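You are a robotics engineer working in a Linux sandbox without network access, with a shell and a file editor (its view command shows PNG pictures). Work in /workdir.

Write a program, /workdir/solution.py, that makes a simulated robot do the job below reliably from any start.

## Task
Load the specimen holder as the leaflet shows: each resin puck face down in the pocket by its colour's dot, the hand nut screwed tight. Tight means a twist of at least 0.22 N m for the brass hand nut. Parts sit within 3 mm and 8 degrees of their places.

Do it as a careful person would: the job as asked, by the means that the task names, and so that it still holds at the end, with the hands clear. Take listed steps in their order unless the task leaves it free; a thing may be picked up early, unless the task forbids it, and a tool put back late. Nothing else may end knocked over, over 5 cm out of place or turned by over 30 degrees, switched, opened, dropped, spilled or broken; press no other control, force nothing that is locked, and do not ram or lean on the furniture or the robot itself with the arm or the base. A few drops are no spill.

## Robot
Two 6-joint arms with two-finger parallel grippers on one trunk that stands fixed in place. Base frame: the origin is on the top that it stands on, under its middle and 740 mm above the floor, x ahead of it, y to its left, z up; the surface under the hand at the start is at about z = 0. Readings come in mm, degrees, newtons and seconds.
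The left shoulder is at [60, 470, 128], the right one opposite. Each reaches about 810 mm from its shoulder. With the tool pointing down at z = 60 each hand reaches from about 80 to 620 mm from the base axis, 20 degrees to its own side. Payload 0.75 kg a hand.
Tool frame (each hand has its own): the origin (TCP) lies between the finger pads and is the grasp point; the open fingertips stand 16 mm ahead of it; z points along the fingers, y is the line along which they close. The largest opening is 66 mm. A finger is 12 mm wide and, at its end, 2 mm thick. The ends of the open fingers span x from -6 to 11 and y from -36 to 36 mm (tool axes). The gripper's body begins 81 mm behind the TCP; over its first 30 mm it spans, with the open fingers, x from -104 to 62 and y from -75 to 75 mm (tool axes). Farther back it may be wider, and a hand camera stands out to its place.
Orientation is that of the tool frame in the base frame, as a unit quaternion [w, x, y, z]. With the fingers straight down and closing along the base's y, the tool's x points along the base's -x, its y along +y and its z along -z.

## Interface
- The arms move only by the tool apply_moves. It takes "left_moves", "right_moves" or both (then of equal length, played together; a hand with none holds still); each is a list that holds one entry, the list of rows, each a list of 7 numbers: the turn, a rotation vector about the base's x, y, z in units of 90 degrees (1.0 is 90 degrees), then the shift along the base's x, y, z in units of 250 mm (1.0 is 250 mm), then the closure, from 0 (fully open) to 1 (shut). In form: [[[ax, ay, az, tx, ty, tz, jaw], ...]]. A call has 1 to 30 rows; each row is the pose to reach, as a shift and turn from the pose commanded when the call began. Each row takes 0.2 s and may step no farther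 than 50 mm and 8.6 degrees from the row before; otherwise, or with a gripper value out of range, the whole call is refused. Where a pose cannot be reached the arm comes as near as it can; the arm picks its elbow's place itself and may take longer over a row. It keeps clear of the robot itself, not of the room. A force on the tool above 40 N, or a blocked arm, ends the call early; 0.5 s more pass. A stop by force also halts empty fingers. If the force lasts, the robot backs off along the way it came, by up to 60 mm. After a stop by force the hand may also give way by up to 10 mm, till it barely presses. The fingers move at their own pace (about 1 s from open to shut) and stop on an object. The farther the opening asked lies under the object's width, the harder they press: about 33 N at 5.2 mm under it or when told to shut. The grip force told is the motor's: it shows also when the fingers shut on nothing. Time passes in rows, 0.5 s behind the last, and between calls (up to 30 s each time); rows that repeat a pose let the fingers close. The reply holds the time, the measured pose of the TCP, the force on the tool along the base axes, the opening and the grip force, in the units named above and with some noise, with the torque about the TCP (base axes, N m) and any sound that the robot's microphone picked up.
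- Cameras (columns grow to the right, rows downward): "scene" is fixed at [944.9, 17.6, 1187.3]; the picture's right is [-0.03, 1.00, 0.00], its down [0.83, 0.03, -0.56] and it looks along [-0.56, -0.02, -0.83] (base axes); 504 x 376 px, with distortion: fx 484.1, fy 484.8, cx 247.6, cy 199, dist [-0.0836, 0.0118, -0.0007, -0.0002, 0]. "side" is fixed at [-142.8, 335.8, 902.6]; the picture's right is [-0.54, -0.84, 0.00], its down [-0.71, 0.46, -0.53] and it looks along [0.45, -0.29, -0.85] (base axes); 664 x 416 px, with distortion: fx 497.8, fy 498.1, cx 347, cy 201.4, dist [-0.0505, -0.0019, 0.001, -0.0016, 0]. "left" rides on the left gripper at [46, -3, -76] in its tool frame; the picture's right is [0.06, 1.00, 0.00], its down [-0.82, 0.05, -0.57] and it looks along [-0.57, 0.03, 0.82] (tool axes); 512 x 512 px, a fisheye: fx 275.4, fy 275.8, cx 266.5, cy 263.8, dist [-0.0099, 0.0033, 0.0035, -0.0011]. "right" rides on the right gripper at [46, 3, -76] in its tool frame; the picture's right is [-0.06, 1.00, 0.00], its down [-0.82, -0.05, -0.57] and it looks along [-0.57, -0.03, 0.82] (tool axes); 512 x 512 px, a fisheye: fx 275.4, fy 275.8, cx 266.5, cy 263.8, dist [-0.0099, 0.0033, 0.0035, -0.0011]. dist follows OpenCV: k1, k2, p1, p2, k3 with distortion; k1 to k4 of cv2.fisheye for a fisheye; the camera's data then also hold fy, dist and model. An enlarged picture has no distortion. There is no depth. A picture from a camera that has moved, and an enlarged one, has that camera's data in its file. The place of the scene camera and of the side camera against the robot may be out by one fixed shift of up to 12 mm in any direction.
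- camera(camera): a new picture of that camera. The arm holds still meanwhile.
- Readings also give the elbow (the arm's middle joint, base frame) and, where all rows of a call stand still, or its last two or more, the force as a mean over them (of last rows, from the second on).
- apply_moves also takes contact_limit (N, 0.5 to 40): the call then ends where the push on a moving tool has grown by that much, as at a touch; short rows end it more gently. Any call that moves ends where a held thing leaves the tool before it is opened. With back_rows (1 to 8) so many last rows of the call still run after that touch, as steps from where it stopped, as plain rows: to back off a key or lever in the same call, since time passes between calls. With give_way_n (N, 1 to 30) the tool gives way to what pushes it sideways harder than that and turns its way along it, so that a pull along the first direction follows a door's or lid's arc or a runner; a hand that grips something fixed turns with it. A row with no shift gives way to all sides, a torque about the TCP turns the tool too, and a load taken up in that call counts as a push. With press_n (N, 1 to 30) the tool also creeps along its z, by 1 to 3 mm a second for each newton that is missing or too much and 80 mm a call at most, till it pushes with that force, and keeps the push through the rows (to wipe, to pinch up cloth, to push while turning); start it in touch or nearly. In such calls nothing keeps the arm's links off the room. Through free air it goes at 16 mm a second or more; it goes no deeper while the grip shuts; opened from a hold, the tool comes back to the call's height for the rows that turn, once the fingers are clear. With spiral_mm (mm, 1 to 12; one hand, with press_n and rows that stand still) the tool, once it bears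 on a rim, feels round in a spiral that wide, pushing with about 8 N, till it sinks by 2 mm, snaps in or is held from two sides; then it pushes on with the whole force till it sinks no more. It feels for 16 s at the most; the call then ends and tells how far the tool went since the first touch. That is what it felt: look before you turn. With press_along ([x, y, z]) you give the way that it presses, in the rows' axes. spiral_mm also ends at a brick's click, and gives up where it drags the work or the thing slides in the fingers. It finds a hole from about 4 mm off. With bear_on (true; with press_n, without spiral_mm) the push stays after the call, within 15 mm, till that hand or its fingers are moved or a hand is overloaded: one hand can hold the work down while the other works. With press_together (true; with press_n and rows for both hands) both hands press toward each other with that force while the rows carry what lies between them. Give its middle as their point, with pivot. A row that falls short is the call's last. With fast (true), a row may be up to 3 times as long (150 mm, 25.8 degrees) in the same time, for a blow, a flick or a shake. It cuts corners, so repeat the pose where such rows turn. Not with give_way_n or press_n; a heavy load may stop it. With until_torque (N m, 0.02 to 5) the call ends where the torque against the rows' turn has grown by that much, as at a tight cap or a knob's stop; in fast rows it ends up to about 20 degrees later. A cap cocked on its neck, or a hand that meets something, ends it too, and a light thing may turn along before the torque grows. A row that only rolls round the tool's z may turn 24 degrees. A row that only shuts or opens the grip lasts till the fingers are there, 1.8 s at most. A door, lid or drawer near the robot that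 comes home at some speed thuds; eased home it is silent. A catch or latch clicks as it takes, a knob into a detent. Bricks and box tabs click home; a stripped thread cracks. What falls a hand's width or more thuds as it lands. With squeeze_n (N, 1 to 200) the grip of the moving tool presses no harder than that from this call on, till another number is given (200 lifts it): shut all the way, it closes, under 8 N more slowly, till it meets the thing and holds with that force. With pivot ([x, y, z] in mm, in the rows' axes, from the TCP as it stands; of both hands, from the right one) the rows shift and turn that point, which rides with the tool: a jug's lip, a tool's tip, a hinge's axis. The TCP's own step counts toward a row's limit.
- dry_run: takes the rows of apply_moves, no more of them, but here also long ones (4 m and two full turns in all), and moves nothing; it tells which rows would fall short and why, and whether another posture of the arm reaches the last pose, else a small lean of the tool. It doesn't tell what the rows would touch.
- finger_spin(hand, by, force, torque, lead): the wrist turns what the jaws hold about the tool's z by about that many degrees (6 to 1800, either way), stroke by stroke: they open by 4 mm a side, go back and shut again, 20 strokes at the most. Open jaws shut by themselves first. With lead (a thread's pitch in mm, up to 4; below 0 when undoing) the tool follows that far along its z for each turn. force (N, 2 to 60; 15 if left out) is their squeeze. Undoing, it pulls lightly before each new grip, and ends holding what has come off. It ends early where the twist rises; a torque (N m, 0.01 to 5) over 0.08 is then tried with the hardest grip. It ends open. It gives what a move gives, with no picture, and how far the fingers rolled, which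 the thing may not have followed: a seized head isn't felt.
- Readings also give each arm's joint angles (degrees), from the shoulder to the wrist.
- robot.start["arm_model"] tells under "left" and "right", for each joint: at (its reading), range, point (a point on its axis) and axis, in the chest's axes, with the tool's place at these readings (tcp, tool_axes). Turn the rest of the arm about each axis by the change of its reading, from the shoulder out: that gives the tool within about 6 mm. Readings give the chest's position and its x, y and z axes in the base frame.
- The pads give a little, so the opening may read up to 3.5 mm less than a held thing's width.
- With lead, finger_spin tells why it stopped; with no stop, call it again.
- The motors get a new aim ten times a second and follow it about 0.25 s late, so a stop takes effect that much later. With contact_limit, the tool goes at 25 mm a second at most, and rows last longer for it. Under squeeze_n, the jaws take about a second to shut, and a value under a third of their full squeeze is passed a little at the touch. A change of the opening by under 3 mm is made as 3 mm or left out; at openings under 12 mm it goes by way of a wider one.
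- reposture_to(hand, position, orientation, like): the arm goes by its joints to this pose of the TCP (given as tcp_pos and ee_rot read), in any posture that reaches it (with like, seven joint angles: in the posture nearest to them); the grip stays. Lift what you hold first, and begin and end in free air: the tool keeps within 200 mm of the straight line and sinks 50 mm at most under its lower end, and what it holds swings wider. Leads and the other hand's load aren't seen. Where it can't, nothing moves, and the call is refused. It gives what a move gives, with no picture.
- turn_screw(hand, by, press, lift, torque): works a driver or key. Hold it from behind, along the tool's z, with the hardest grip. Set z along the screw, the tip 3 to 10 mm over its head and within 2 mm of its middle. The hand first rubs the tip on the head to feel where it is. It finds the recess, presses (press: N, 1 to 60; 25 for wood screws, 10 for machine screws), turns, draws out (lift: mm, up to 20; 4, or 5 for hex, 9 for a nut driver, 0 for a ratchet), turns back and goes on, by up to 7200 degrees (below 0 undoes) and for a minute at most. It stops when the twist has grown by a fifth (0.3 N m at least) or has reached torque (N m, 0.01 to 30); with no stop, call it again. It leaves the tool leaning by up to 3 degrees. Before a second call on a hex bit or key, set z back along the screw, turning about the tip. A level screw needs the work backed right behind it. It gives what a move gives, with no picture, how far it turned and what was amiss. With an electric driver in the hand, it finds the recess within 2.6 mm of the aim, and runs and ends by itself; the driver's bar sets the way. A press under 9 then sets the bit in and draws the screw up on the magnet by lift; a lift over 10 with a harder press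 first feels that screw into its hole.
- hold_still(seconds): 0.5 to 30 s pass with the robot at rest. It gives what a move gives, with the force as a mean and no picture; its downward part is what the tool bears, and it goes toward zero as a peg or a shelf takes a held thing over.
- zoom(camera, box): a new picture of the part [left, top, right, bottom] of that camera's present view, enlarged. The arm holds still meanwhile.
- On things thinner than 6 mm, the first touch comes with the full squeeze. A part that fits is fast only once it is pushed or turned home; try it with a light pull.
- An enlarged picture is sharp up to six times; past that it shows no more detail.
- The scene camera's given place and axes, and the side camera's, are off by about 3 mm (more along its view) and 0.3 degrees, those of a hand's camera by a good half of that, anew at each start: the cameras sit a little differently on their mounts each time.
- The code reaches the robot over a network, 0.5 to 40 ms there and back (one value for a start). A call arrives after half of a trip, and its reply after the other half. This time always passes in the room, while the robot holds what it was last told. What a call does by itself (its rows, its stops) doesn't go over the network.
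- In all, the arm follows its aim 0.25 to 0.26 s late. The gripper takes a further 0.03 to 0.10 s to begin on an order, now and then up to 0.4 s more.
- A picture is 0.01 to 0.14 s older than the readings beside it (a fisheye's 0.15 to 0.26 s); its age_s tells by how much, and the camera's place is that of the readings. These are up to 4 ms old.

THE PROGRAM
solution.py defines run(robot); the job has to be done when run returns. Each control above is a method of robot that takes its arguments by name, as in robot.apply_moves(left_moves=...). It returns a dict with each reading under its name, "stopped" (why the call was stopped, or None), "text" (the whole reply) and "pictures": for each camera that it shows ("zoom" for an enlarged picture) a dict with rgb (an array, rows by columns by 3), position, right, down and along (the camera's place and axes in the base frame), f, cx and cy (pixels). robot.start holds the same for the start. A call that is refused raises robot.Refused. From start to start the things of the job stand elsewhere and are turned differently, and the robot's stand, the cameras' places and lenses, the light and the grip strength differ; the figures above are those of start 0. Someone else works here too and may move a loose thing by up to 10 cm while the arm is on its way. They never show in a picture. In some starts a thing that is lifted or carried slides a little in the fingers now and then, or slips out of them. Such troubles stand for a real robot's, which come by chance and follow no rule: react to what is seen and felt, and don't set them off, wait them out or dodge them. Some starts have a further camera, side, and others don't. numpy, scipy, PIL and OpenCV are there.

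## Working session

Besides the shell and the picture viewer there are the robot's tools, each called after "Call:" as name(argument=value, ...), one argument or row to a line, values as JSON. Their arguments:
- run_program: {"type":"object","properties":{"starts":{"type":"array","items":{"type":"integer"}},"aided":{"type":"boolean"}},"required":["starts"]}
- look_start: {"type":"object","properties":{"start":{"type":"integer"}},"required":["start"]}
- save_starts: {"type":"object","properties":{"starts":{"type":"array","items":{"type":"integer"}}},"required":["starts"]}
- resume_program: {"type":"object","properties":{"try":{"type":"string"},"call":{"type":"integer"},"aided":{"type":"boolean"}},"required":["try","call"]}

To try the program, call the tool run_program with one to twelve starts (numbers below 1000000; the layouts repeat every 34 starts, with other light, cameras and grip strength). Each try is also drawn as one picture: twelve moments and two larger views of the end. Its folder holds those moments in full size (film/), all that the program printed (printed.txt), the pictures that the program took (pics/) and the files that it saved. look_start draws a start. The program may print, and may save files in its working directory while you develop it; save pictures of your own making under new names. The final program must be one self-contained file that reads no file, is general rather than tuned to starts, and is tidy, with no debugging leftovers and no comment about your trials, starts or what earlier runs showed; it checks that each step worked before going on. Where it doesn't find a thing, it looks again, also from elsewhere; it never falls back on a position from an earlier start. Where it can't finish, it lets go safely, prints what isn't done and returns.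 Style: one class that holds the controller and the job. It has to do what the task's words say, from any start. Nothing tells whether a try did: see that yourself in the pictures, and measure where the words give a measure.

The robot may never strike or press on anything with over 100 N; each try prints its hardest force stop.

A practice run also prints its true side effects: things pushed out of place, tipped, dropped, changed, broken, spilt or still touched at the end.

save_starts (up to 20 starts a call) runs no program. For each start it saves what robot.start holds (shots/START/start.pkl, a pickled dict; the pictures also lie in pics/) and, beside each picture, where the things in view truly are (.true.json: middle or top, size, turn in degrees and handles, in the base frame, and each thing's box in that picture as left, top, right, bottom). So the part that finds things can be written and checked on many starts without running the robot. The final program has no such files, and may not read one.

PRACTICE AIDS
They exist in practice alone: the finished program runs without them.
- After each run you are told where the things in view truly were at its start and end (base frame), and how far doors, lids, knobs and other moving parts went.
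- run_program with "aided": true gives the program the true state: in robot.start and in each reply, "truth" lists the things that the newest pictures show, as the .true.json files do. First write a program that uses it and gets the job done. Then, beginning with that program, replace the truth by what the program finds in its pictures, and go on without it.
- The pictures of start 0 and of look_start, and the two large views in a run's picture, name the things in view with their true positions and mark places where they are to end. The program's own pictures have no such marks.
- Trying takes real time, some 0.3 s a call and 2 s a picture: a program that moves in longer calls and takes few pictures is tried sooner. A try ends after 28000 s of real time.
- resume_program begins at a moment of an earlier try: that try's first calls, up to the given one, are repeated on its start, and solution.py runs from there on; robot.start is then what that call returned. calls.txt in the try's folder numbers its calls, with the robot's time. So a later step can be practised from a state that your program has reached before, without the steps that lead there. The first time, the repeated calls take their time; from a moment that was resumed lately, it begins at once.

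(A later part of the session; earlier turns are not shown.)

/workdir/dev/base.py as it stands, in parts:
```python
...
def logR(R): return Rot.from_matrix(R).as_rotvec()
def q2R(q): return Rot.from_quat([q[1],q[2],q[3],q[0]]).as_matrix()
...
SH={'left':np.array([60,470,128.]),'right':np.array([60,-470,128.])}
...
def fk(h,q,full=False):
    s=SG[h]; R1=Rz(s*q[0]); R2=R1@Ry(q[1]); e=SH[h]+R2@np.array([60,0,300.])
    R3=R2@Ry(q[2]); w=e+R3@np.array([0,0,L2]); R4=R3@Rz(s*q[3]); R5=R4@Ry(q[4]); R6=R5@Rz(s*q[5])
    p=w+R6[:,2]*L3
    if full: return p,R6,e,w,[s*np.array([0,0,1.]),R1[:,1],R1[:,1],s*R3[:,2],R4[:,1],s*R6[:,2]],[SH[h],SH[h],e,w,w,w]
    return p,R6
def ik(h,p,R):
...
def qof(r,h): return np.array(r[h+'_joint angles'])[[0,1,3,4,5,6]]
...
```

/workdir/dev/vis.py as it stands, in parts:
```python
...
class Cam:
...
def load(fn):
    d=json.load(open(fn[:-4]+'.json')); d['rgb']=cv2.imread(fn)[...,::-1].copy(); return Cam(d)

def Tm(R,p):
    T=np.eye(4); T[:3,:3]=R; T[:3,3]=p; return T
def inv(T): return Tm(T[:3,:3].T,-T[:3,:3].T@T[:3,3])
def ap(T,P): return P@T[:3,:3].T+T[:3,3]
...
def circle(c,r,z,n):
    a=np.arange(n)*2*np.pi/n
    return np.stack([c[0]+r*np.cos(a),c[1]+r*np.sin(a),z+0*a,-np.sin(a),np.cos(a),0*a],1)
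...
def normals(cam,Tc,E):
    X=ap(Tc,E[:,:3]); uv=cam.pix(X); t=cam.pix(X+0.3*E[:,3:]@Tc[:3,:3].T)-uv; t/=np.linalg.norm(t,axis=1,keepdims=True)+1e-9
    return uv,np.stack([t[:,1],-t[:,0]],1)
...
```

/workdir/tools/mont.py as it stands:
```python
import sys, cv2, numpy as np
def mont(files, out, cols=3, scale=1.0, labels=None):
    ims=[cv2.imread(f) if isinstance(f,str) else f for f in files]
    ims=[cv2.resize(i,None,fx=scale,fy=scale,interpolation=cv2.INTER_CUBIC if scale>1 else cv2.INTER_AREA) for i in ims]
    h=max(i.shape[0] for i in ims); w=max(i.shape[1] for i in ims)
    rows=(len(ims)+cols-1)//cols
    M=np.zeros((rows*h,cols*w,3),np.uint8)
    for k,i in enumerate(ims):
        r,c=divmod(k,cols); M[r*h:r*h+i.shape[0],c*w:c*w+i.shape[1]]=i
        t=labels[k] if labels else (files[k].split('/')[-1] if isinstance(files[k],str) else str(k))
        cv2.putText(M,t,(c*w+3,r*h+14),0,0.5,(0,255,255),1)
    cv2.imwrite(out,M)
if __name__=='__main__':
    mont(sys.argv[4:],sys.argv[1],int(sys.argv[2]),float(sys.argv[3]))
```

View /workdir/v/a.png

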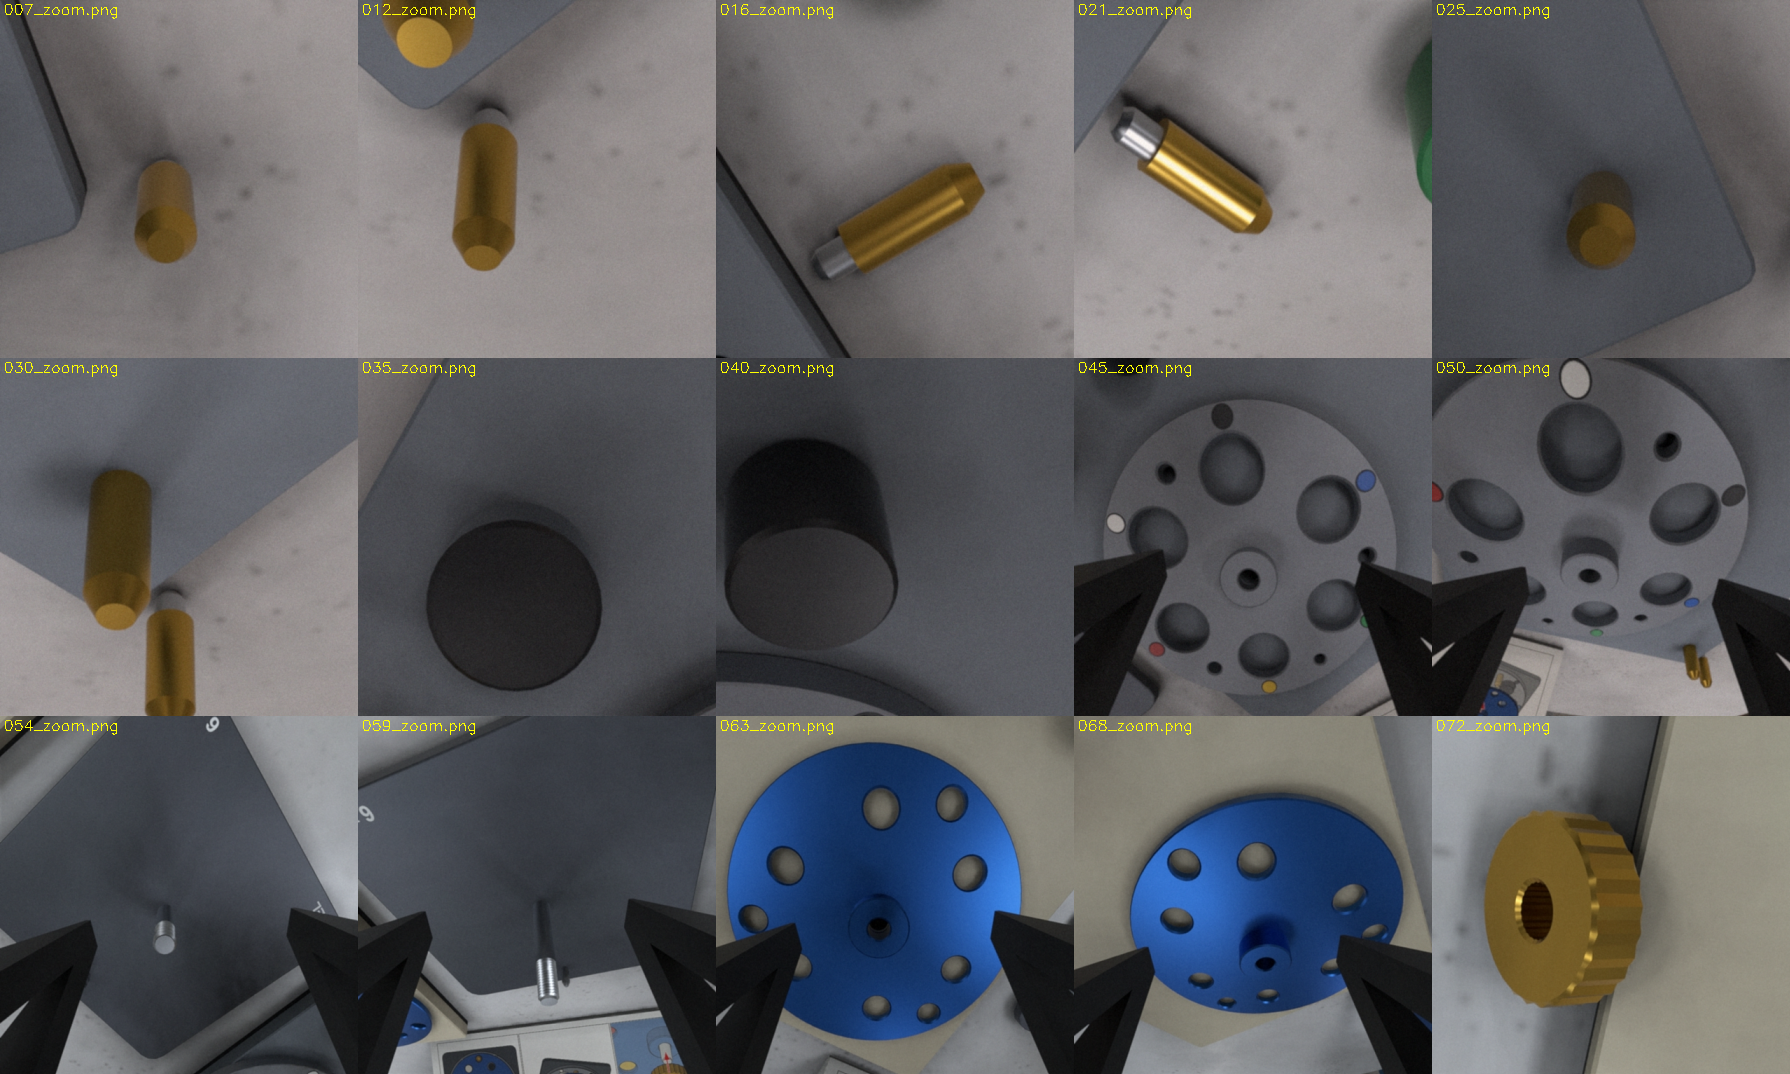

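```bash
cd /workdir && python3 - <<'E'
import sys; sys.path.insert(0,'dev'); sys.path.insert(0,'tools')
from vis import *
from mont import mont
L=pickle.load(open('runs/008_start7/log.pkl','rb'))
for n,kw,r in L:
    if n=='camera':
        print({k:v for k,v in r['pictures'][kw['camera']].items() if k!='rgb'}); print([k for k in r]); break
for n,kw,r in pickle.load(open('runs/007_start6/log.pkl','rb')):
    if n=='zoom':
        print(kw,{k:v for k,v in r['pictures']['zoom'].items() if k!='rgb'}); print([k for k in r]); break
er=[]
for i in range(34):
    s=pickle.load(open(f'shots/{i}/start.pkl','rb'))
    for h in SH: er.append(np.linalg.norm(fk(h,qof(s,h))[0]-s[h+'_tcp_pos']))
print(np.max(er))
L=pickle.load(open('runs/007_start2/log.pkl','rb'))
pq=None
for n,kw,r in L[1:70]:
    if 'left_tcp_pos' not in r: continue
    h='left'; q=ik(h,r[h+'_tcp_pos'],q2R(r[h+'_ee_rot'])); qc=ik(h,*r['cmd'][h])
    print(n[:5],round(r['time'],1),'cmd',np.round(r['cmd'][h][0]),'dq',np.round(q-pq,2) if pq is not None else '','e',np.round(q-qc,2),r[h+'_force']); pq=q
mont([f'shots/{i}/pics/000_scene.png' for i in range(0,34,3)],'v/a.png',4,.9)
E
```

```text
{'position': array([294.9, 229.5, 291.3]), 'right': array([-0.0556,  0.9982,  0.0219]), 'down': array([0.8935, 0.0399, 0.4472]), 'along': array([ 0.4455,  0.0445, -0.8942]), 'f': 275.4, 'cx': 266.5, 'cy': 263.8, 'fy': 275.8, 'dist': array([-0.0099,  0.0033,  0.0035, -0.0011]), 'model': 'fisheye', 'age_s': 0.187}
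['stopped', 'text', 'taken', 'pictures', 'wall', 'cmd']
{'camera': 'left', 'box': [219, 203, 329, 313]} {'position': array([365.2, 355.6, 185.3]), 'right': array([0.259 , 0.9657, 0.0134]), 'down': array([ 0.8817, -0.2421,  0.4049]), 'along': array([ 0.3944, -0.0931, -0.9143]), 'f': 1240.4, 'cx': 219.9, 'cy': 283.4, 'age_s': 0.236}
['stopped', 'text', '4.50 times; it has an f, cx and cy of its own', 'truth', 'pictures', 'wall', 'cmd']
1.3554937162063694
repos 1.4 cmd [300.   0. 150.] dq  e [ 0.04  0.26  1.11 -0.03  0.04  0.14] [-4.3, 7.3, -1.3]
apply 2.3 cmd [275. -12. 150.] dq [ 2.89  0.23 -0.42 -0.02  0.07 -0.1 ] e [-0.06  0.48  0.69 -0.05  0.11  0.04] [-2.2, 5.3, -0.5]
apply 3.3 cmd [300.   0. 150.] dq [-2.78  0.07 -0.   -0.2  -0.08 -0.  ] e [ 0.16  0.55  0.69 -0.25  0.03  0.04] [-4.2, 8.3, -1.9]
apply 4.2 cmd [324.  13. 150.] dq [-3.15 -0.09  0.14  0.18 -0.15  0.01] e [ 0.01  0.47  0.82 -0.07 -0.12  0.05] [-2.1, 3.4, -0.5]
apply 5.1 cmd [300.   0. 150.] dq [ 2.94 -0.03  0.05  0.06 -0.2   0.09] e [-0.05  0.44  0.88 -0.01 -0.32  0.14] [0.1, 1.3, 0.2]
apply 6.0 cmd [300.  -0. 122.] dq [-0.01  2.7  -0.12  0.04  0.11 -0.31] e [-0.06  0.13  0.75  0.04 -0.22 -0.17] [-1.5, 1.3, 1.0]
apply 7.0 cmd [300.   0. 150.] dq [ 0.08 -1.28  0.16 -0.17  0.01  0.21] e [ 0.02  1.85  0.91 -0.13 -0.21  0.04] [1.9, -4.0, -2.5]
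apply 7.9 cmd [299.   2. 178.] dq [ 0.   -2.95 -0.2  -0.05  0.22  0.05] e [ 0.03  1.89  0.71 -0.18  0.01  0.09] [1.6, -3.3, -0.5]
apply 8.8 cmd [300.   0. 150.] dq [-0.08  1.23 -0.12  0.2  -0.15 -0.11] e [-0.05  0.13  0.59  0.02 -0.14 -0.02] [-0.5, 1.6, 2.5]
apply 9.9 cmd [295.  10. 133.] dq [ 0.01  0.35  2.78  0.04 -0.19  0.12] e [-0.04  0.48  0.36  0.06 -0.33  0.1 ] [0.7, -2.9, 1.8]
apply 10.8 cmd [300.   0. 150.] dq [ 0.03  0.11 -2.69 -0.19  0.53  0.1 ] e [-0.01  0.59  0.67 -0.13  0.2   0.2 ] [-4.5, 6.8, -1.8]
apply 11.7 cmd [305. -10. 168.] dq [ 0.01  0.02 -2.58 -0.02 -0.12 -0.11] e [-0.01  0.61  1.09 -0.15  0.08  0.09] [-3.1, 5.5, -2.3]
apply 12.7 cmd [300.   0. 150.] dq [-0.03  0.03  1.86  0.18  0.17  0.07] e [-0.03  0.64 -0.05  0.03  0.25  0.16] [1.9, -2.4, 1.6]
apply 13.4 cmd [291.  -5. 150.] dq [ 0.02 -0.02  0.46  2.51 -0.35 -0.02] e [-0.01  0.62  0.41 -0.46 -0.11  0.14] [1.9, -3.2, 1.7]
apply 14.2 cmd [300.   0. 150.] dq [-0.01  0.01  0.02 -2.28  0.01 -0.17] e [-0.02  0.63  0.43  0.26 -0.09 -0.03] [-1.8, 2.4, 1.0]
apply 14.9 cmd [309.   5. 150.] dq [ 0.01 -0.03  0.01 -2.84  0.26 -0.07] e [-0.02  0.59  0.44  0.42  0.17 -0.1 ] [-1.1, 4.1, 0.4]
apply 15.7 cmd [300.   0. 150.] dq [ 0.01  0.03 -0.03  2.16  0.02  0.35] e [-0.01  0.62  0.41 -0.42  0.2   0.25] [-2.2, 6.7, -1.9]
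apply 16.4 cmd [295.   9. 148.] dq [-0.03  0.02  0.02  0.43  2.4  -0.13] e [-0.04  0.64  0.43  0.02 -0.41  0.12] [-0.2, 1.7, 0.2]
apply 17.1 cmd [300.   0. 150.] dq [-0.02  0.03 -0.01  0.02 -2.19  0.01] e [-0.06  0.67  0.42  0.04  0.41  0.13] [-0.1, 1.8, 0.7]
apply 17.9 cmd [305.  -9. 152.] dq [ 0.03  0.02 -0.06 -0.08 -2.74 -0.08] e [-0.03  0.69  0.36 -0.04  0.67  0.05] [-2.3, 4.4, -1.0]
apply 18.6 cmd [300.   0. 150.] dq [ 0.01 -0.01 -0.02 -0.01  2.45  0.14] e [-0.02  0.68  0.34 -0.05  0.12  0.19] [-1.7, 4.2, -0.8]
apply 19.3 cmd [300.   0. 150.] dq [-0.01 -0.05  0.08  0.05 -0.06  2.66] e [-0.03  0.63  0.43 -0.    0.07 -0.15] [-0.1, 0.8, 0.4]
apply 20.1 cmd [300.   0. 150.] dq [-0.    0.1  -0.15  0.01  0.18 -2.69] e [-0.03  0.73  0.27  0.01  0.24  0.16] [0.6, -0.6, 0.9]
apply 20.8 cmd [300.   0. 150.] dq [ 0.02 -0.08  0.16 -0.07 -0.16 -3.22] e [-0.01  0.65  0.43 -0.06  0.08 -0.06] [-0.9, 0.2, 0.0]
apply 21.5 cmd [300.   0. 150.] dq [ 0.03  0.03 -0.06 -0.08  0.07  3.04] e [ 0.02  0.68  0.37 -0.14  0.15 -0.03] [-0.7, 1.6, -0.1]
apply 22.4 cmd [303.  -1. 178.] dq [ 0.64 -0.09 -2.16 -2.43  1.62  2.37] e [-0.16  1.97  0.97  0.33 -0.1  -0.13] [0.6, -0.7, -3.6]
hold_ 24.0 cmd [303.  -1. 178.] dq [ 0.06 -0.11 -0.   -0.23 -0.01  0.09] e [-0.1   1.86  0.97  0.09 -0.12 -0.04] [1.9, -0.9, -3.0]
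apply 25.3 cmd [284.  -0. 135.] dq [-0.    0.84  2.63  5.2  -0.1  -5.33] e [ 0.08 -0.06  0.58 -0.22 -0.23  0.09] [0.4, -1.0, 2.5]
hold_ 26.8 cmd [284.  -0. 135.] dq [-0.03  0.07  0.04  0.16 -0.06 -0.06] e [ 0.05  0.01  0.62 -0.06 -0.3   0.03] [0.9, -1.0, 1.9]
apply 28.0 cmd [282.   7. 166.] dq [ 1.16 -2.45  0.79 -4.14  0.37  2.84] e [-0.3   1.73  0.3   0.36 -0.2  -0.36] [4.5, -9.3, 0.9]
hold_ 29.5 cmd [282.   7. 166.] dq [ 0.12 -0.1   0.13 -0.34 -0.1   0.17] e [-0.18  1.63  0.43  0.02 -0.31 -0.19] [3.0, -8.1, 0.5]
apply 30.6 cmd [320.   3. 170.] dq [-3.    0.92 -3.4  -0.37 -0.87  0.6 ] e [ 0.16  0.22  1.24 -0.04 -0.03 -0.23] [-5.0, 7.2, -1.6]
hold_ 32.2 cmd [320.   3. 170.] dq [-0.01 -0.02  0.02  0.04 -0.15 -0.02] e [ 0.15  0.2   1.25 -0.   -0.18 -0.24] [-4.0, 7.0, -1.9]
apply 33.5 cmd [279.   7. 139.] dq [1.55 0.2  4.52 4.97 0.4  0.15] e [-0.19  0.64 -0.04 -0.18  0.13 -0.11] [1.9, -2.3, 1.7]
hold_ 35.0 cmd [279.   7. 139.] dq [ 0.04 -0.07  0.24 -0.   -0.17  0.03] e [-0.15  0.57  0.19 -0.18 -0.03 -0.08] [0.8, -2.4, 1.9]
apply 36.1 cmd [290. -13. 169.] dq [ 0.37 -0.11 -4.17 -1.36 -0.87 -1.88] e [-0.23  0.42  1.2   0.01  0.06  0.08] [-3.0, 7.1, -2.4]
hold_ 37.7 cmd [290. -13. 169.] dq [ 0.01  0.15 -0.55  0.03  0.24  0.11] e [-0.22  0.57  0.65  0.04  0.29  0.19] [-3.0, 7.1, -2.3]
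apply 39.2 cmd [298.  12. 114.] dq [-0.89  2.66  4.2  -1.87 -0.04 -0.16] e [ 0.11  0.22  0.05  0.36 -0.03 -0.03] [-0.5, -0.3, 2.4]
hold_ 40.7 cmd [298.  12. 114.] dq [-0.03  0.08  0.24 -0.24 -0.04  0.01] e [ 0.07  0.31  0.29  0.12 -0.07 -0.02] [0.4, -0.4, 1.3]
apply 42.1 cmd [292. -13. 164.] dq [ 0.29 -1.52 -2.74  2.87 -1.73  1.66] e [-0.28  2.1   0.8  -0.21  0.27 -0.17] [-0.6, -0.4, -3.2]
hold_ 43.6 cmd [292. -13. 164.] dq [ 0.02 -0.08 -0.09 -0.03 -0.09  0.03] e [-0.26  2.02  0.71 -0.24  0.18 -0.15] [0.6, -0.1, -3.3]
apply 45.1 cmd [318.  26. 121.] dq [-2.58  1.33  1.52 -3.47  3.66 -2.94] e [ 0.22  0.38 -0.14  0.19 -0.06  0.3 ] [0.1, -0.4, 1.7]
hold_ 46.7 cmd [318.  26. 121.] dq [ 0.02 -0.02  0.27 -0.04 -0.08 -0.07] e [ 0.24  0.35  0.13  0.15 -0.14  0.23] [0.2, -0.8, 1.8]
apply 48.2 cmd [305.  -3. 172.] dq [ 1.13 -2.47 -1.16  3.06 -3.52 -0.1 ] e [-0.15  1.98  0.99 -0.13  0.21  0.17] [1.3, -0.8, -2.8]
hold_ 49.7 cmd [305.  -3. 172.] dq [-0.   -0.05 -0.18  0.1  -0.09 -0.08] e [-0.15  1.93  0.8  -0.04  0.13  0.09] [0.9, -1.2, -3.3]
apply 50.5 cmd [309.  -9. 183.] dq [ 0.24 -0.03 -1.8  -0.8   0.17  3.28] e [-0.32  1.62  1.16  0.46 -0.11 -0.35] [-0.8, 0.7, -3.9]
hold_ 52.0 cmd [309.  -9. 183.] dq [ 0.04 -0.08 -0.05 -0.07  0.03  0.05] e [-0.28  1.54  1.11  0.39 -0.08 -0.3 ] [-1.0, 0.8, -2.2]
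apply 53.3 cmd [322.  11. 130.] dq [-0.74  3.36  0.42 -3.31  2.24  1.91] e [ 0.21  0.44 -0.12 -0.07  0.18  0.08] [-0.6, 0.5, 1.0]
hold_ 54.8 cmd [322.  11. 130.] dq [-0.   -0.03  0.14  0.05 -0.01  0.15] e [ 0.2   0.41  0.03 -0.02  0.17  0.23] [0.0, 0.8, 2.0]
repos 56.5 cmd [330. 300. 150.] dq [-28.96 -35.36  46.76   2.22  -3.32  26.89] e [ 0.19  1.2  -0.03 -0.16  0.13 -0.32] [5.2, -4.2, 1.4]
apply 57.4 cmd [321. 286. 150.] dq [ 2.56 -0.09  0.2   0.03 -0.11  0.26] e [-0.25  1.11  0.17 -0.13  0.02 -0.06] [1.9, -1.0, -0.6]
apply 58.3 cmd [330. 300. 150.] dq [-2.72 -0.14  0.05  0.17 -0.04 -0.13] e [ 0.04  0.97  0.22  0.04 -0.01 -0.19] [4.4, -3.4, 0.4]
apply 59.4 cmd [339. 314. 150.] dq [-3.06 -0.06  0.09 -0.08  0.13  0.05] e [-0.03  0.91  0.31 -0.04  0.11 -0.13] [2.6, -1.6, -0.7]
apply 60.3 cmd [330. 300. 150.] dq [ 2.75 -0.01 -0.01  0.14 -0.04  0.07] e [-0.28  0.9   0.3   0.1   0.08 -0.06] [0.6, -0.4, -1.3]
apply 61.2 cmd [331. 300. 133.] dq [ 0.2   2.09  0.02 -0.09 -0.05  0.23] e [-0.08 -0.01  0.32  0.01  0.03  0.17] [-0.8, 0.9, 0.7]
apply 62.2 cmd [330. 300. 150.] dq [ 0.03 -1.7  -0.07 -0.09  0.08 -0.17] e [-0.04  1.28  0.26 -0.08  0.11 -0.  ] [3.5, -1.5, -0.5]
apply 63.1 cmd [329. 301. 167.] dq [ 0.08 -2.97  0.03  0.07 -0.05  0.17] e [ 0.04  1.32  0.28 -0.01  0.07  0.17] [3.6, -1.8, -0.8]
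apply 64.0 cmd [330. 300. 150.] dq [-0.12  1.65 -0.   -0.03 -0.15 -0.11] e [-0.09 -0.04  0.28 -0.04 -0.09  0.06] [0.3, 0.3, 1.9]
apply 65.0 cmd [317. 308. 135.] dq [ 0.01  0.27  2.7  -0.02  0.13 -0.1 ] e [-0.08  0.23 -0.02 -0.06  0.04 -0.05] [1.2, -0.7, 3.1]
apply 65.9 cmd [330. 300. 150.] dq [ 0.03  0.11 -2.26 -0.    0.15  0.03] e [-0.05  0.34  0.71 -0.06  0.19 -0.02] [-4.4, 2.6, -2.2]
apply 66.9 cmd [342. 292. 165.] dq [ 0.01 -0.06 -2.82 -0.13  0.01  0.16] e [-0.04  0.27  0.9  -0.19  0.2   0.14] [-3.1, 1.2, -2.1]
apply 67.9 cmd [330. 300. 150.] dq [ 0.    0.    2.2   0.27 -0.22 -0.18] e [-0.04  0.28  0.09  0.08 -0.01 -0.04] [0.2, 0.2, 1.8]
apply 68.8 cmd [325. 291. 150.] dq [-0.04  0.02 -0.    2.58  0.1  -0.07] e [-0.08  0.3   0.09 -0.34  0.08 -0.11] [0.5, -0.7, -0.9]
apply 69.5 cmd [330. 300. 150.] dq [ 0.03 -0.03  0.07 -2.25 -0.08  0.08] e [-0.04  0.27  0.16  0.41  0.   -0.02] [0.9, -1.3, 1.9]
apply 70.2 cmd [335. 308. 150.] dq [ 0.02  0.02  0.04 -3.15  0.02 -0.03] e [-0.03  0.29  0.2   0.26  0.03 -0.05] [1.8, -0.2, 1.9]
apply 71.0 cmd [330. 300. 150.] dq [ 0.05  0.04 -0.    2.42  0.04  0.06] e [ 0.02  0.33  0.2  -0.33  0.07  0.02] [0.1, -0.7, 1.3]
apply 71.7 cmd [321. 306. 150.] dq [-0.01 -0.02  0.04  0.21  2.54 -0.08] e [ 0.01  0.31  0.24 -0.12 -0.4  -0.06] [2.1, -0.9, 0.9]
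apply 72.4 cmd [330. 300. 150.] dq [-0.02 -0.01  0.02  0.14 -2.23 -0.05] e [-0.01  0.29  0.26  0.02  0.37 -0.11] [-0.2, 0.2, 0.9]
apply 73.2 cmd [339. 294. 150.] dq [-0.01  0.01  0.05 -0.15 -3.19  0.03] e [-0.02  0.3   0.31 -0.13  0.19 -0.08] [-0.3, -0.4, 2.2]
```

View /workdir/v/a.png

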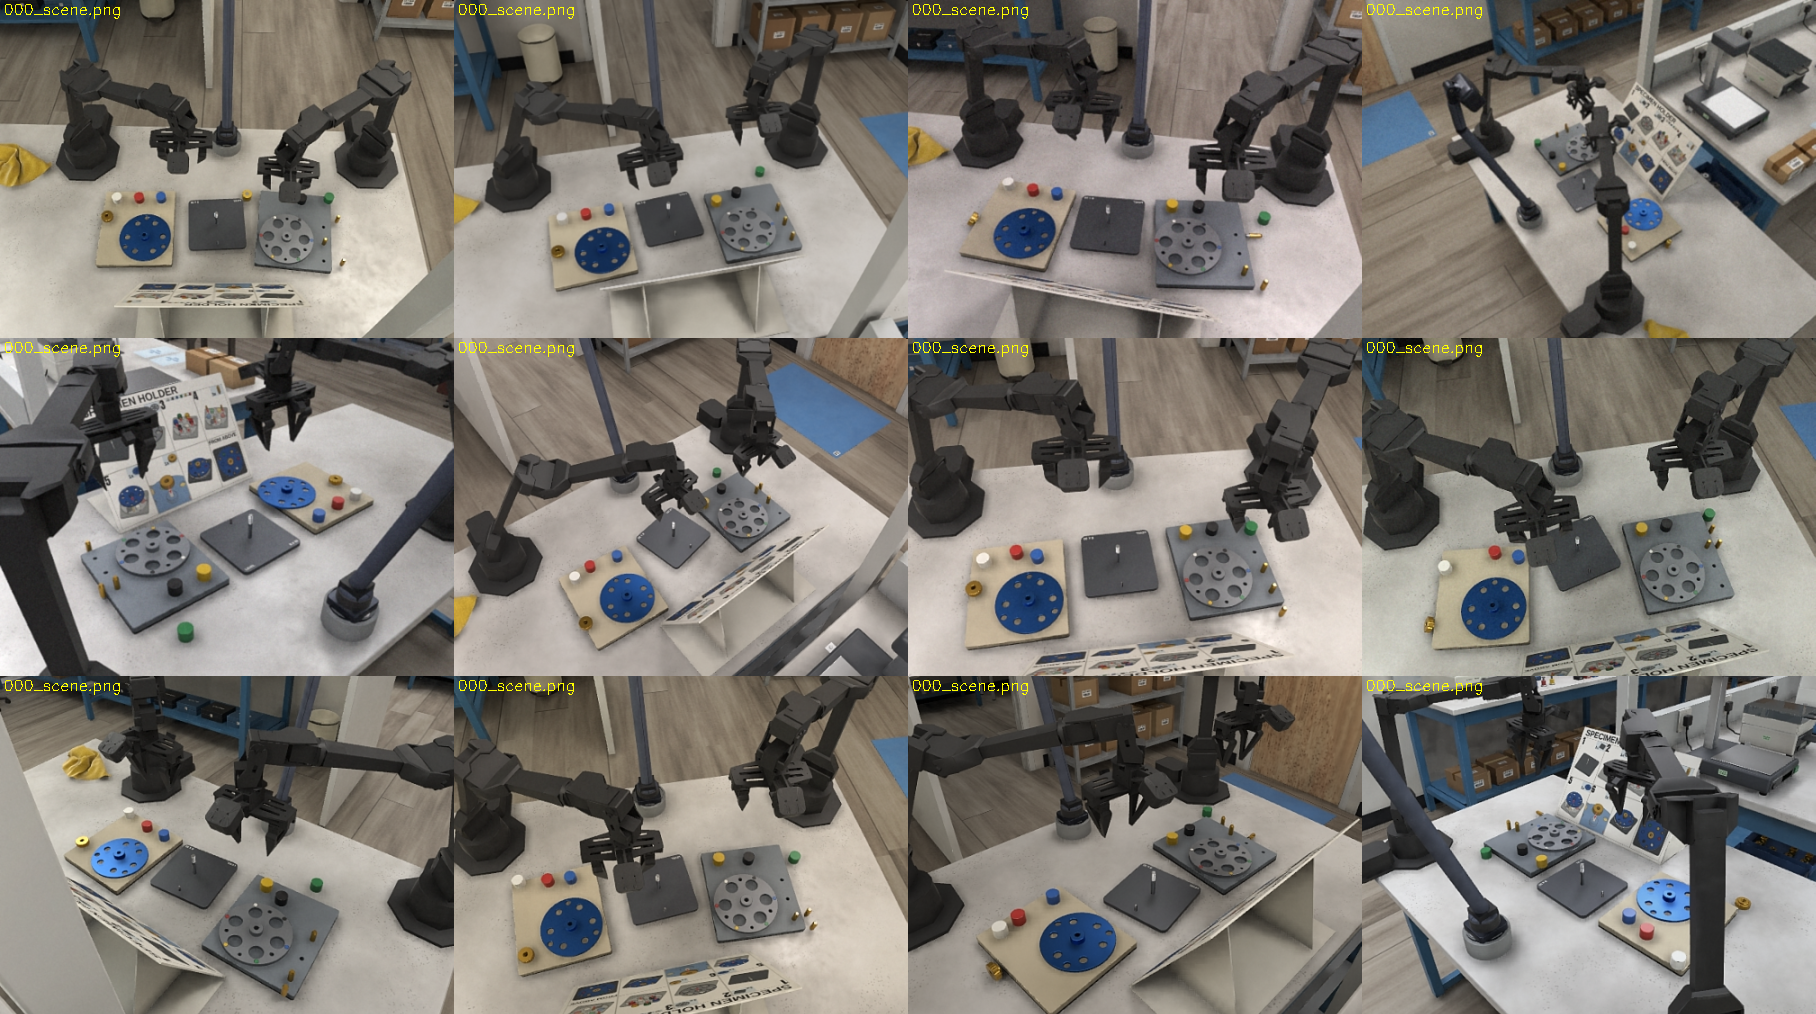

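```bash
cd /workdir && python3 - <<'E'
import sys; sys.path.insert(0,'dev'); sys.path.insert(0,'tools')
from vis import *
np.set_printoptions(precision=3,suppress=True,linewidth=160)
for h in SH:
    A=[];B=[];C=[];D=[]
    for i in range(34):
        s=pickle.load(open(f'shots/{i}/start.pkl','rb')); c=Cam(s['pictures'][h]); Tc=Tm(c.R,c.p)
        T1=Tm(q2R(s[h+'_ee_rot']),s[h+'_tcp_pos']); p,R=fk(h,qof(s,h)); T2=Tm(R,p)
        for L,T in ((A,T1),(B,T2)):
            M=inv(T)@Tc; L.append(np.r_[M[:3,3],np.degrees(logR(M[:3,:3]))])
        C.append(ap(inv(Tc),np.array(s[h+'_tcp_pos']))); D.append(p-s[h+'_tcp_pos'])
    print(h,np.mean(A,0),np.std(A,0)); print(h,np.mean(B,0),np.std(B,0)); print('tcp in cam',np.std(C,0),'fk-tcp',np.mean(D,0),np.std(D,0))
s=pickle.load(open(f'shots/3/start.pkl','rb')); print(s['text'][:900]); print(s['arm_model']['left'])
E
```

```text
left [ 46.239  -3.161 -75.898 -28.085 -26.419  83.599] [0.894 0.675 0.155 0.061 0.071 0.061]
left [ 46.578  -2.923 -76.166 -28.126 -26.487  83.576] [0.963 0.676 0.199 0.069 0.078 0.086]
tcp in cam [0.655 0.73  0.551] fk-tcp [ 0.238 -0.217 -0.33 ] [0.191 0.199 0.187]
right [ 46.314   2.728 -76.108 -26.841 -28.538  90.225] [0.293 0.268 0.128 0.056 0.077 0.073]
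right [ 46.588   2.349 -76.59  -26.912 -28.601  90.25 ] [0.362 0.321 0.299 0.08  0.08  0.084]
tcp in cam [0.286 0.259 0.222] fk-tcp [ 0.158  0.382 -0.556] [0.244 0.21  0.306]
time: 0.0
left_tcp_pos: [292.3, 199.0, 274.5]
left_ee_rot: [-0.004, 0.002, 1.0, 0.006]
left_force: [-0.4, -0.3, 0.6]
left_wrist_torque: [0.0, 0.02, -0.03]
left_opening: 66.0
left_gripper_force: 0.1
left_joint angles: [49.4, 0.8, 0.0, 80.2, 0.0, 99.9, 49.1]
left_elbow: [102.1, 422.1, 427.0]
right_tcp_pos: [344.3, -77.3, 224.4]
right_ee_rot: [-0.004, -0.002, 1.0, -0.006]
right_force: [-0.2, -0.9, 0.0]
right_wrist_torque: [-0.02, 0.02, -0.02]
right_opening: 66.0
right_gripper_force: 0.0
right_joint angles: [54.1, 28.1, 0.0, 50.5, 0.1, 102.3, 53.9]
right_elbow: [174.0, -313.1, 364.9]
chest position: [-0.0, 0.1, 127.9]
chest axes: [[1.0, -0.0002, 0.0], [0.0002, 1.0, 0.0], [0.0, 0.0, 1.0]]
{'at': [49.4, 0.78, 0.0, 80.18, 0.01, 99.92, 49.14], 'range': [[-175.0, 175.0], [-104.0, 70.0], [0.0, 0.0], [2.0, 178.0], [-175.0, 175.0], [-105.0, 126.0], [-175.0, 175.0]], 'point': [[60.0, 470.0, -48.0], [60.0, 470.0, 0.0], [60.0, 470.0, 0.0], [101.4, 421.7, 299.2], [230.0, 271.7, 330.6], [294.3, 196.7, 346.3], [293.2, 197.9, 241.6]], 'axis': [[0.0, 0.0, -1.0], [0.7592, 0.6508, 0.0], [0.0, 0.0, 0.0], [0.7592, 0.6508, 0.0], [-0.6428, 0.7498, -0.1571], [0.7592, 0.6508, -0.0002], [0.0102, -0.0115, 0.9999]], 'slides': [False, False, False, False, False, False, False], 'tcp': [292.3, 199.0, 146.6], 'tool_axes': [[-1.0, 0.0036, 0.0094], [0.0037, 0.9999, 0.0115], [-0.0094, 0.0115, -0.9999]]}
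```

```bash
mkdir -p /workdir/src && cd /workdir
cat > src/a_geometry.py <<'E'
"""Load the specimen holder: pocket disc, six pucks, three pins, pressure plate, hand nut.

The hand cameras first survey the bench, which also calibrates both arms against the large
parts. Each part is then looked at closely, stood upright if need be, gripped, measured in the
fingers, lowered into its place and checked. Lengths are in mm and angles in degrees; poses are
4 x 4 matrices in the base frame, and twists are (x, y, z, turn x, turn y, turn z).
"""
from types import SimpleNamespace as Record

import cv2
import numpy as np
from numpy.linalg import inv, norm
from scipy.ndimage import gaussian_filter1d
from scipy.optimize import least_squares, linear_sum_assignment
from scipy.spatial import ConvexHull
from scipy.spatial.transform import Rotation


# ------------------------------------------------------------------ poses

def shift(x=0.0, y=0.0, z=0.0):
    x, y, z = np.broadcast_arrays(x, y, z)
    pose = np.tile(np.eye(4), x.shape + (1, 1))
    pose[..., :3, 3] = np.stack([x, y, z], -1)
    return pose


def turn(axis, degrees):
    angle = np.radians(degrees)
    i, j = {"x": (1, 2), "y": (2, 0), "z": (0, 1)}[axis]
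    pose = np.tile(np.eye(4), np.shape(angle) + (1, 1))
    pose[..., i, i] = pose[..., j, j] = np.cos(angle)
    pose[..., j, i] = np.sin(angle)
    pose[..., i, j] = -np.sin(angle)
    return pose


def pose_of(rotation, position):
    pose = shift(*position)
    pose[:3, :3] = rotation.as_matrix()
    return pose


def from_twist(twist):
    return pose_of(Rotation.from_rotvec(np.radians(twist[3:])), twist[:3])


def to_twist(pose):
    return np.r_[pose[:3, 3], Rotation.from_matrix(pose[:3, :3]).as_rotvec(degrees=True)]


def carry(pose, points):
    return np.asarray(points, float) @ np.swapaxes(pose[..., :3, :3], -1, -2) + pose[..., None, :3, 3]


def unit(vectors):
    return vectors / (norm(vectors, axis=-1, keepdims=True) + 1e-12)


def polar(radius, degrees):
    return radius * np.stack([np.cos(np.radians(degrees)), np.sin(np.radians(degrees))], -1)


def bearing(vector):
    return np.degrees(np.arctan2(vector[..., 1], vector[..., 0]))


def wrap(degrees, period=360.0):
    return (degrees + period / 2) % period - period / 2


def yaw_of(pose):
    return np.degrees(np.arctan2(pose[1, 0] - pose[0, 1], pose[0, 0] + pose[1, 1]))


def tilt_of(pose):
    return np.degrees(np.arccos(np.clip(pose[..., 2, 2], -1, 1)))


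# ------------------------------------------------------------------ the arms

HANDS = ("left", "right")
SIDE = {"left": 1, "right": -1}
OTHER = {"left": "right", "right": "left"}
SHOULDER = {hand: np.array([60.0, 470.0 * side, 128.0]) for hand, side in SIDE.items()}
UPPER_ARM, ELBOW_OFFSET, FOREARM, WRIST_TO_TCP = 300.0, 60.0, 300.0, 200.0
DOWN = turn("y", 180)
FULL_OPENING = 66.0

# Sections of a finger in the tool frame: z, least x, most x, inner face, outer face.
FINGER = np.array([[16, 0, 10, -1.3, 1], [0, -6, 12, 0, 8], [-38, -21, 20, 4, 24],
                   [-52, -27, 28, 5.5, 26], [-74, -27, 30, 6.5, 28]], float)


def forward(hand, joints):
    """Tool pose for the joint angles (base, shoulder, elbow, forearm roll, wrist, tool roll)."""
    q = np.moveaxis(joints, -1, 0)
    return (shift(*SHOULDER[hand]) @ turn("z", q[0]) @ turn("y", q[1])
            @ shift(ELBOW_OFFSET, 0, UPPER_ARM) @ turn("y", q[2]) @ shift(z=FOREARM)
            @ turn("z", q[3]) @ turn("y", q[4]) @ turn("z", q[5]) @ shift(z=WRIST_TO_TCP))


def inverse(hand, pose):
    """Elbow-up joint angles for tool poses; beyond its reach the arm comes out stretched."""
    wrist = pose[..., :3, 3] - WRIST_TO_TCP * pose[..., :3, 2] - SHOULDER[hand]
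    upper, offset = np.hypot(UPPER_ARM, ELBOW_OFFSET), np.arctan2(ELBOW_OFFSET, UPPER_ARM)
    cosine = ((wrist ** 2).sum(-1) - upper ** 2 - FOREARM ** 2) / (2 * upper * FOREARM)
    bend = np.arccos(np.clip(cosine, -1, 1))
    slope = (np.arctan2(norm(wrist[..., :2], axis=-1), wrist[..., 2])
             - np.arctan2(FOREARM * np.sin(bend), upper + FOREARM * np.cos(bend)))
    base, shoulder, elbow = bearing(wrist), np.degrees(slope - offset), np.degrees(bend + offset)
    rest = turn("y", -shoulder - elbow) @ turn("z", -base) @ pose
    roll = np.degrees(np.arctan2(rest[..., 2, 1], -rest[..., 2, 0]))
    return np.stack([base, shoulder, elbow, bearing(rest[..., :3, 2]), tilt_of(rest), roll], -1)


def levers(joints):
    """Horizontal distances of the wrist from the shoulder and from the elbow, in metres."""
    upper, fore = np.radians(joints[..., 1]), np.radians(joints[..., 1] + joints[..., 2])
    from_elbow = FOREARM * np.sin(fore)
    from_shoulder = from_elbow + UPPER_ARM * np.sin(upper) + ELBOW_OFFSET * np.cos(upper)
    return from_shoulder / 1000, from_elbow / 1000


def finger_corners(opening, side):
    return np.array([[x, side * (opening / 2 + y), z] for z, x0, x1, inner, outer in FINGER
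                     for x in (x0, x1) for y in (inner, outer)])
E
cat > src/b_shapes.py <<'E'


# ------------------------------------------------------------------ the things

def rim(radius, z, at=(0, 0), half=(0, 0)):
    """Corners of a level circle or, with half sides, of a rectangle with round corners."""
    around = polar(1.0, np.arange(3.75, 360, 7.5))
    flat = np.add(at, radius * around + np.sign(around) * half)
    return np.column_stack([flat, np.full(len(flat), float(z))])


def solid(profile, at=(0, 0), half=(0, 0)):
    """A convex piece of a thing, given by (radius, z) pairs."""
    radii, heights = np.transpose(profile)
    return Record(at=np.array(at, float), half=np.array(half, float), radius=radii.max(),
                  low=heights.min(), high=heights.max(),
                  cloud=np.vstack([rim(radius, z, at, half) for radius, z in profile]))


def trace(corners, step):
    """Evenly spaced points along a closed polygon, each with its tangent."""
    closed = np.vstack([corners, corners[:1]])
    sides = np.diff(closed, axis=0)
    run = np.r_[0, np.cumsum(norm(sides, axis=1))]
    count = max(10, int(run[-1] / step))
    places = (np.arange(count) + 0.5) * run[-1] / count
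    index = np.searchsorted(run, places) - 1
    tangents = unit(sides[index])
    return np.hstack([closed[index] + tangents * (places - run[index])[:, None], tangents])


def shape(solids, above=(), below=(), step=1.5, period=None):
    """A thing's solids and the lines on it that show from above and from below."""
    lines = [np.vstack([np.zeros((0, 6))] + [trace(line, step) for line in side])
             for side in (above, below)]
    cloud = np.vstack([piece.cloud for piece in solids])
    return Record(solids=solids, above=lines[0], below=lines[1], step=step, period=period,
                  cloud=cloud, middle=np.array([0, 0, (solids[0].low + solids[0].high) / 2]))


POCKETS = polar(52, np.arange(0, 360, 60))
DOTS = polar(74.2, np.arange(0, 360, 60))
PIN_HOLES = polar(64, np.array([30, 150, 270]))
DOWEL = polar(68, 90)
BOARD_TOP, BASE_TOP, DISC_TOP, STUD_TOP = 18.0, 10.0, 10.0, 75.0
PUCK_HEIGHT, SPIGOT, PLATE_HEIGHT = 24.0, 9.0, 20.0

SHAPES = {
    "base": shape([solid([(12, 0), (12, BASE_TOP)], half=(73, 73)),
                   solid([(5, BASE_TOP), (5, STUD_TOP)]),
                   solid([(3, BASE_TOP), (3, 18)], DOWEL)], step=4, period=90),
    "disc": shape([solid([(80, 0), (80, DISC_TOP)]), solid([(15, DISC_TOP), (15, 23)])],
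                  [rim(80, DISC_TOP), rim(15, 23), rim(5.6, 23), rim(3.7, DISC_TOP, DOWEL)]
                  + [rim(16, DISC_TOP, at) for at in POCKETS] + [rim(4.7, DISC_TOP, at) for at in DOTS]
                  + [rim(4.6, DISC_TOP, at) for at in PIN_HOLES], step=4, period=60),
    "plate": shape([solid([(76, 0), (76, 5)]), solid([(15, 5), (15, PLATE_HEIGHT)])],
                   [rim(15, PLATE_HEIGHT), rim(5.8, PLATE_HEIGHT)] + [rim(8.5, 5, at) for at in POCKETS]
                   + [rim(7, 5, at) for at in PIN_HOLES], step=4, period=60),
    "board": shape([solid([(8, 0), (8, BOARD_TOP)], half=(102, 117))],
                   [rim(8, BOARD_TOP, half=(102, 117))], step=8, period=180),
    "puck": shape([solid([(14.4, 0), (15, 0.6), (15, PUCK_HEIGHT - 0.6), (14.4, PUCK_HEIGHT)])],
                  [rim(14.7, PUCK_HEIGHT)], [rim(14.7, 0)]),
    "pin": shape([solid([(6, SPIGOT), (6, 35), (3.5, 40)]), solid([(3, 0), (4, 1), (4, SPIGOT)])],
                 [rim(3.5, 40)], step=1),
    "nut": shape([solid([(17.7, 4), (17.7, 16)]), solid([(13, 0), (13, 4)])],
                 [rim(17.3, 16), rim(5, 16)], [rim(13, 0), rim(5, 0)]),
}


def outline(piece, eye, step):
    """Points and tangents of a solid's silhouette as seen from the eye, in the thing's frame."""
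    rays = piece.cloud - eye
    ahead = unit(rays.mean(0))
    right = unit(np.cross(ahead, np.eye(3)[np.argmin(abs(ahead))]))
    flat = rays @ np.column_stack([right, np.cross(ahead, right)]) / np.maximum(rays @ ahead, 1)[:, None]
    return trace(piece.cloud[cv2.convexHull(np.float32(flat * 1e3), returnPoints=False)[:, 0]], step)


def edges_of(form, eye):
    """All edges of a shape that face the eye."""
    found = [outline(piece, eye, form.step) for piece in form.solids]
    return np.vstack(found + [form.above[form.above[:, 2] < eye[2] - 8],
                              form.below[form.below[:, 2] > eye[2] + 8]])


def behind(form, points, eye, margin):
    """Which points the shape, grown by the margin, hides from the eye; all in its own frame."""
    rays = eye - points
    rays[abs(rays[:, 2]) < 1e-6, 2] = 1e-6
    hidden = np.zeros(len(points), bool)
    for piece in form.solids:
        ends = (np.array([[piece.low - margin], [piece.high + margin]]) - points[:, 2]) / rays[:, 2]
        first, last = np.maximum(ends.min(0), 0), np.minimum(ends.max(0), 1)
        start = points[:, :2] - piece.at
        nearest = -(start * rays[:, :2]).sum(1) / ((rays[:, :2] ** 2).sum(1) + 1e-9)
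        flat = start + np.minimum(np.maximum(nearest, first), last)[:, None] * rays[:, :2]
        gap = norm(np.maximum(abs(flat) - piece.half, 0), axis=1) - piece.radius
        hidden |= (first < last) & (gap < margin)
    return hidden
E
cat > src/c_pictures.py <<'E'


# ------------------------------------------------------------------ pictures

def to_pixels(view, points):
    """Pixels of points given in the camera's frame."""
    if view.fisheye is None:
        flat = points[..., :2] / np.maximum(points[..., 2:], 1e-3)
    else:
        radius = np.hypot(points[..., 0], points[..., 1]) + 1e-9
        angle = np.arctan2(radius, points[..., 2])
        flat = points[..., :2] * (angle * np.polyval(view.fisheye, angle ** 2) / radius)[..., None]
    return flat * view.focal + view.centre


def to_rays(view, pixels):
    """Unit rays of pixels, in the camera's frame."""
    flat = (pixels - view.centre) / view.focal
    if view.fisheye is None:
        return unit(np.concatenate([flat, np.ones_like(flat[..., :1])], -1))
    angle = radius = norm(flat, axis=-1, keepdims=True)
    for _ in range(3):
        angle = radius / np.polyval(view.fisheye, angle ** 2)
    return np.concatenate([unit(flat) * np.sin(angle), np.cos(angle)], -1)


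def sample(image, pixels):
    """The image's values at any array of pixels, zero outside of it."""
    flat = np.float32(np.clip(pixels, -9, 9999)).reshape(-1, 2)
    padded = np.vstack([flat, np.zeros((1024 - len(flat) % 1024, 2), np.float32)])
    values = cv2.remap(image, padded.reshape(-1, 1024, 2), None, cv2.INTER_LINEAR)
    return values.reshape(len(padded), -1)[:len(flat)].reshape(pixels.shape[:-1] + image.shape[2:])


TONE_AXES = np.float32([[1 / 3, 1 / 3, 1 / 3], [1, -1, 0], [0.5, 0.5, -1]])


def tone_of(rgb):
    """Log brightness, red against green and yellow against blue."""
    return np.log(np.float32(rgb) + 25) @ TONE_AXES.T


def clear_pixels(view, opening):
    """Mask of the picture without the fingers, the gripper's body and the dark corners."""
    height, width = view.rgb.shape[:2]
    grid = np.stack(np.meshgrid(np.arange(0.5, width, 2), np.arange(0.5, height, 2)), -1)
    rays = to_rays(view, grid)
    clear = (rays[..., 2] > 0.5) & (rays[..., 1] < 0.68)
    rays = rays @ view.mount[:3, :3].T
    for side in (-1, 1):
        faces = ConvexHull(finger_corners(opening, side)).equations
        slope = rays @ faces[:, :3].T
        crossing = (1.5 - faces[:, 3] - faces[:, :3] @ view.mount[:3, 3]) / (slope + 1e-12)
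        enter = np.where(slope < 0, crossing, 0).max(-1)
        clear &= enter > np.where(slope > 0, crossing, np.inf).min(-1)
    clear = cv2.resize(np.uint8(clear), (width, height), interpolation=cv2.INTER_NEAREST)
    return 255 * cv2.erode(clear, np.ones((5, 5), np.uint8), borderValue=0)


def is_clear(view, pixels):
    return sample(view.clear, pixels) > 250


def project_edges(view, pose, edges):
    """Pixels and picture normals of edges, for a thing's pose in the camera's frame."""
    points = carry(pose, edges[:, :3])
    pixels = to_pixels(view, points)
    along = unit(to_pixels(view, points + 0.2 * edges[:, 3:] @ pose[:3, :3].T) - pixels)
    return pixels, along[:, ::-1] * [1, -1]


def probe(view, pixels, normals, reach):
    """Offset to the likeliest edge within reach along each normal, and that edge's strength."""
    width = max(0.9, reach / 7)
    count = int(2 * reach / width) + 4
    offsets = np.arange(-count, count + 1) * width / 2
    line = pixels[:, None] + offsets[:, None] * normals[:, None]
    aside = 1.5 * width * normals[:, None, ::-1] * [1, -1]
    profile = tone_of(sum(np.float32(sample(view.rgb, line + k * aside)) for k in (-1, 0, 1)) / 3)
    strength = 5 * norm(gaussian_filter1d(profile, 2, axis=1, order=1, mode="nearest"), axis=2)
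    left, middle, right = strength[:, :-2], strength[:, 1:-1], strength[:, 2:]
    peaks = middle * ((middle >= left) & (middle > right) & (abs(offsets[1:-1]) <= reach))
    best = np.argmax(peaks * np.exp(-2 * (offsets[1:-1] / reach) ** 2), axis=1)
    at = np.arange(len(best)), best
    fine = (left[at] - right[at]) / np.minimum(left[at] - 2 * middle[at] + right[at], -1e-9)
    return offsets[1:-1][best] + np.clip(fine, -1, 1) * width / 4, peaks[at]


def pixel_slopes(view, pose, points, normals, middle):
    """How far the points move along their normals for a twist of the thing about its middle."""
    seen = carry(pose, points)
    pixels = to_pixels(view, seen)
    push = np.column_stack([((to_pixels(view, seen + 0.01 * pose[:3, k]) - pixels) * normals).sum(1)
                            for k in range(3)]) / 0.01
    return np.hstack([push, np.radians(np.cross(points - middle, push))])


def twisted(pose, twist, middle):
    return pose @ shift(*middle) @ from_twist(twist) @ shift(*-middle)


def line_field(tone, clear):
    """Each pixel's edge direction as a doubled angle, with a length that saturates."""
    dx, dy = (cv2.Sobel(tone, cv2.CV_32F, k, 1 - k, scale=1 / 8) for k in (1, 0))
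    field = np.dstack([(dx * dx - dy * dy).sum(2), 2 * (dx * dy).sum(2)])
    size = np.sqrt(norm(field, axis=2, keepdims=True)) + 1e-6
    inner = cv2.erode(np.uint8(clear), np.ones((3, 3), np.uint8))
    return field / (size * (size + 0.025)) * inner[..., None]


def stencil(edges, yaw, cell):
    """Level edges, turned by yaw, as a sparse line field."""
    rotation = turn("z", yaw)[:2, :2]
    places = np.rint(edges[:, :2] @ rotation.T / cell).astype(int)
    half = int(norm(edges[:, :2], axis=1).max() / cell) + 2
    image = np.zeros((2 * half + 1, 2 * half + 1, 2), np.float32)
    np.add.at(image, (places[:, 1] + half, places[:, 0] + half), -polar(1, 2 * (bearing(edges[:, 3:]) + yaw)))
    return image / len(edges)


def level_grid(low, high, z, cell):
    """Points of a level rectangle; columns run along x and rows along y."""
    x, y = np.meshgrid(np.arange(low[0], high[0], cell), np.arange(low[1], high[1], cell))
    return np.dstack([x, y, np.full_like(x, z)]).astype(float)


def peaks_of(score, count, apart):
    """Row and column of the highest peaks that lie at least so many cells apart."""
    score, found = np.float32(score), []
    for _ in range(count):
        row, column = np.unravel_index(np.argmax(score), score.shape)
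        found.append((row, column))
        score = cv2.circle(score.copy(), (int(column), int(row)), int(apart), -1e9, -1)
    return found
E
```

```text
(no output)
```

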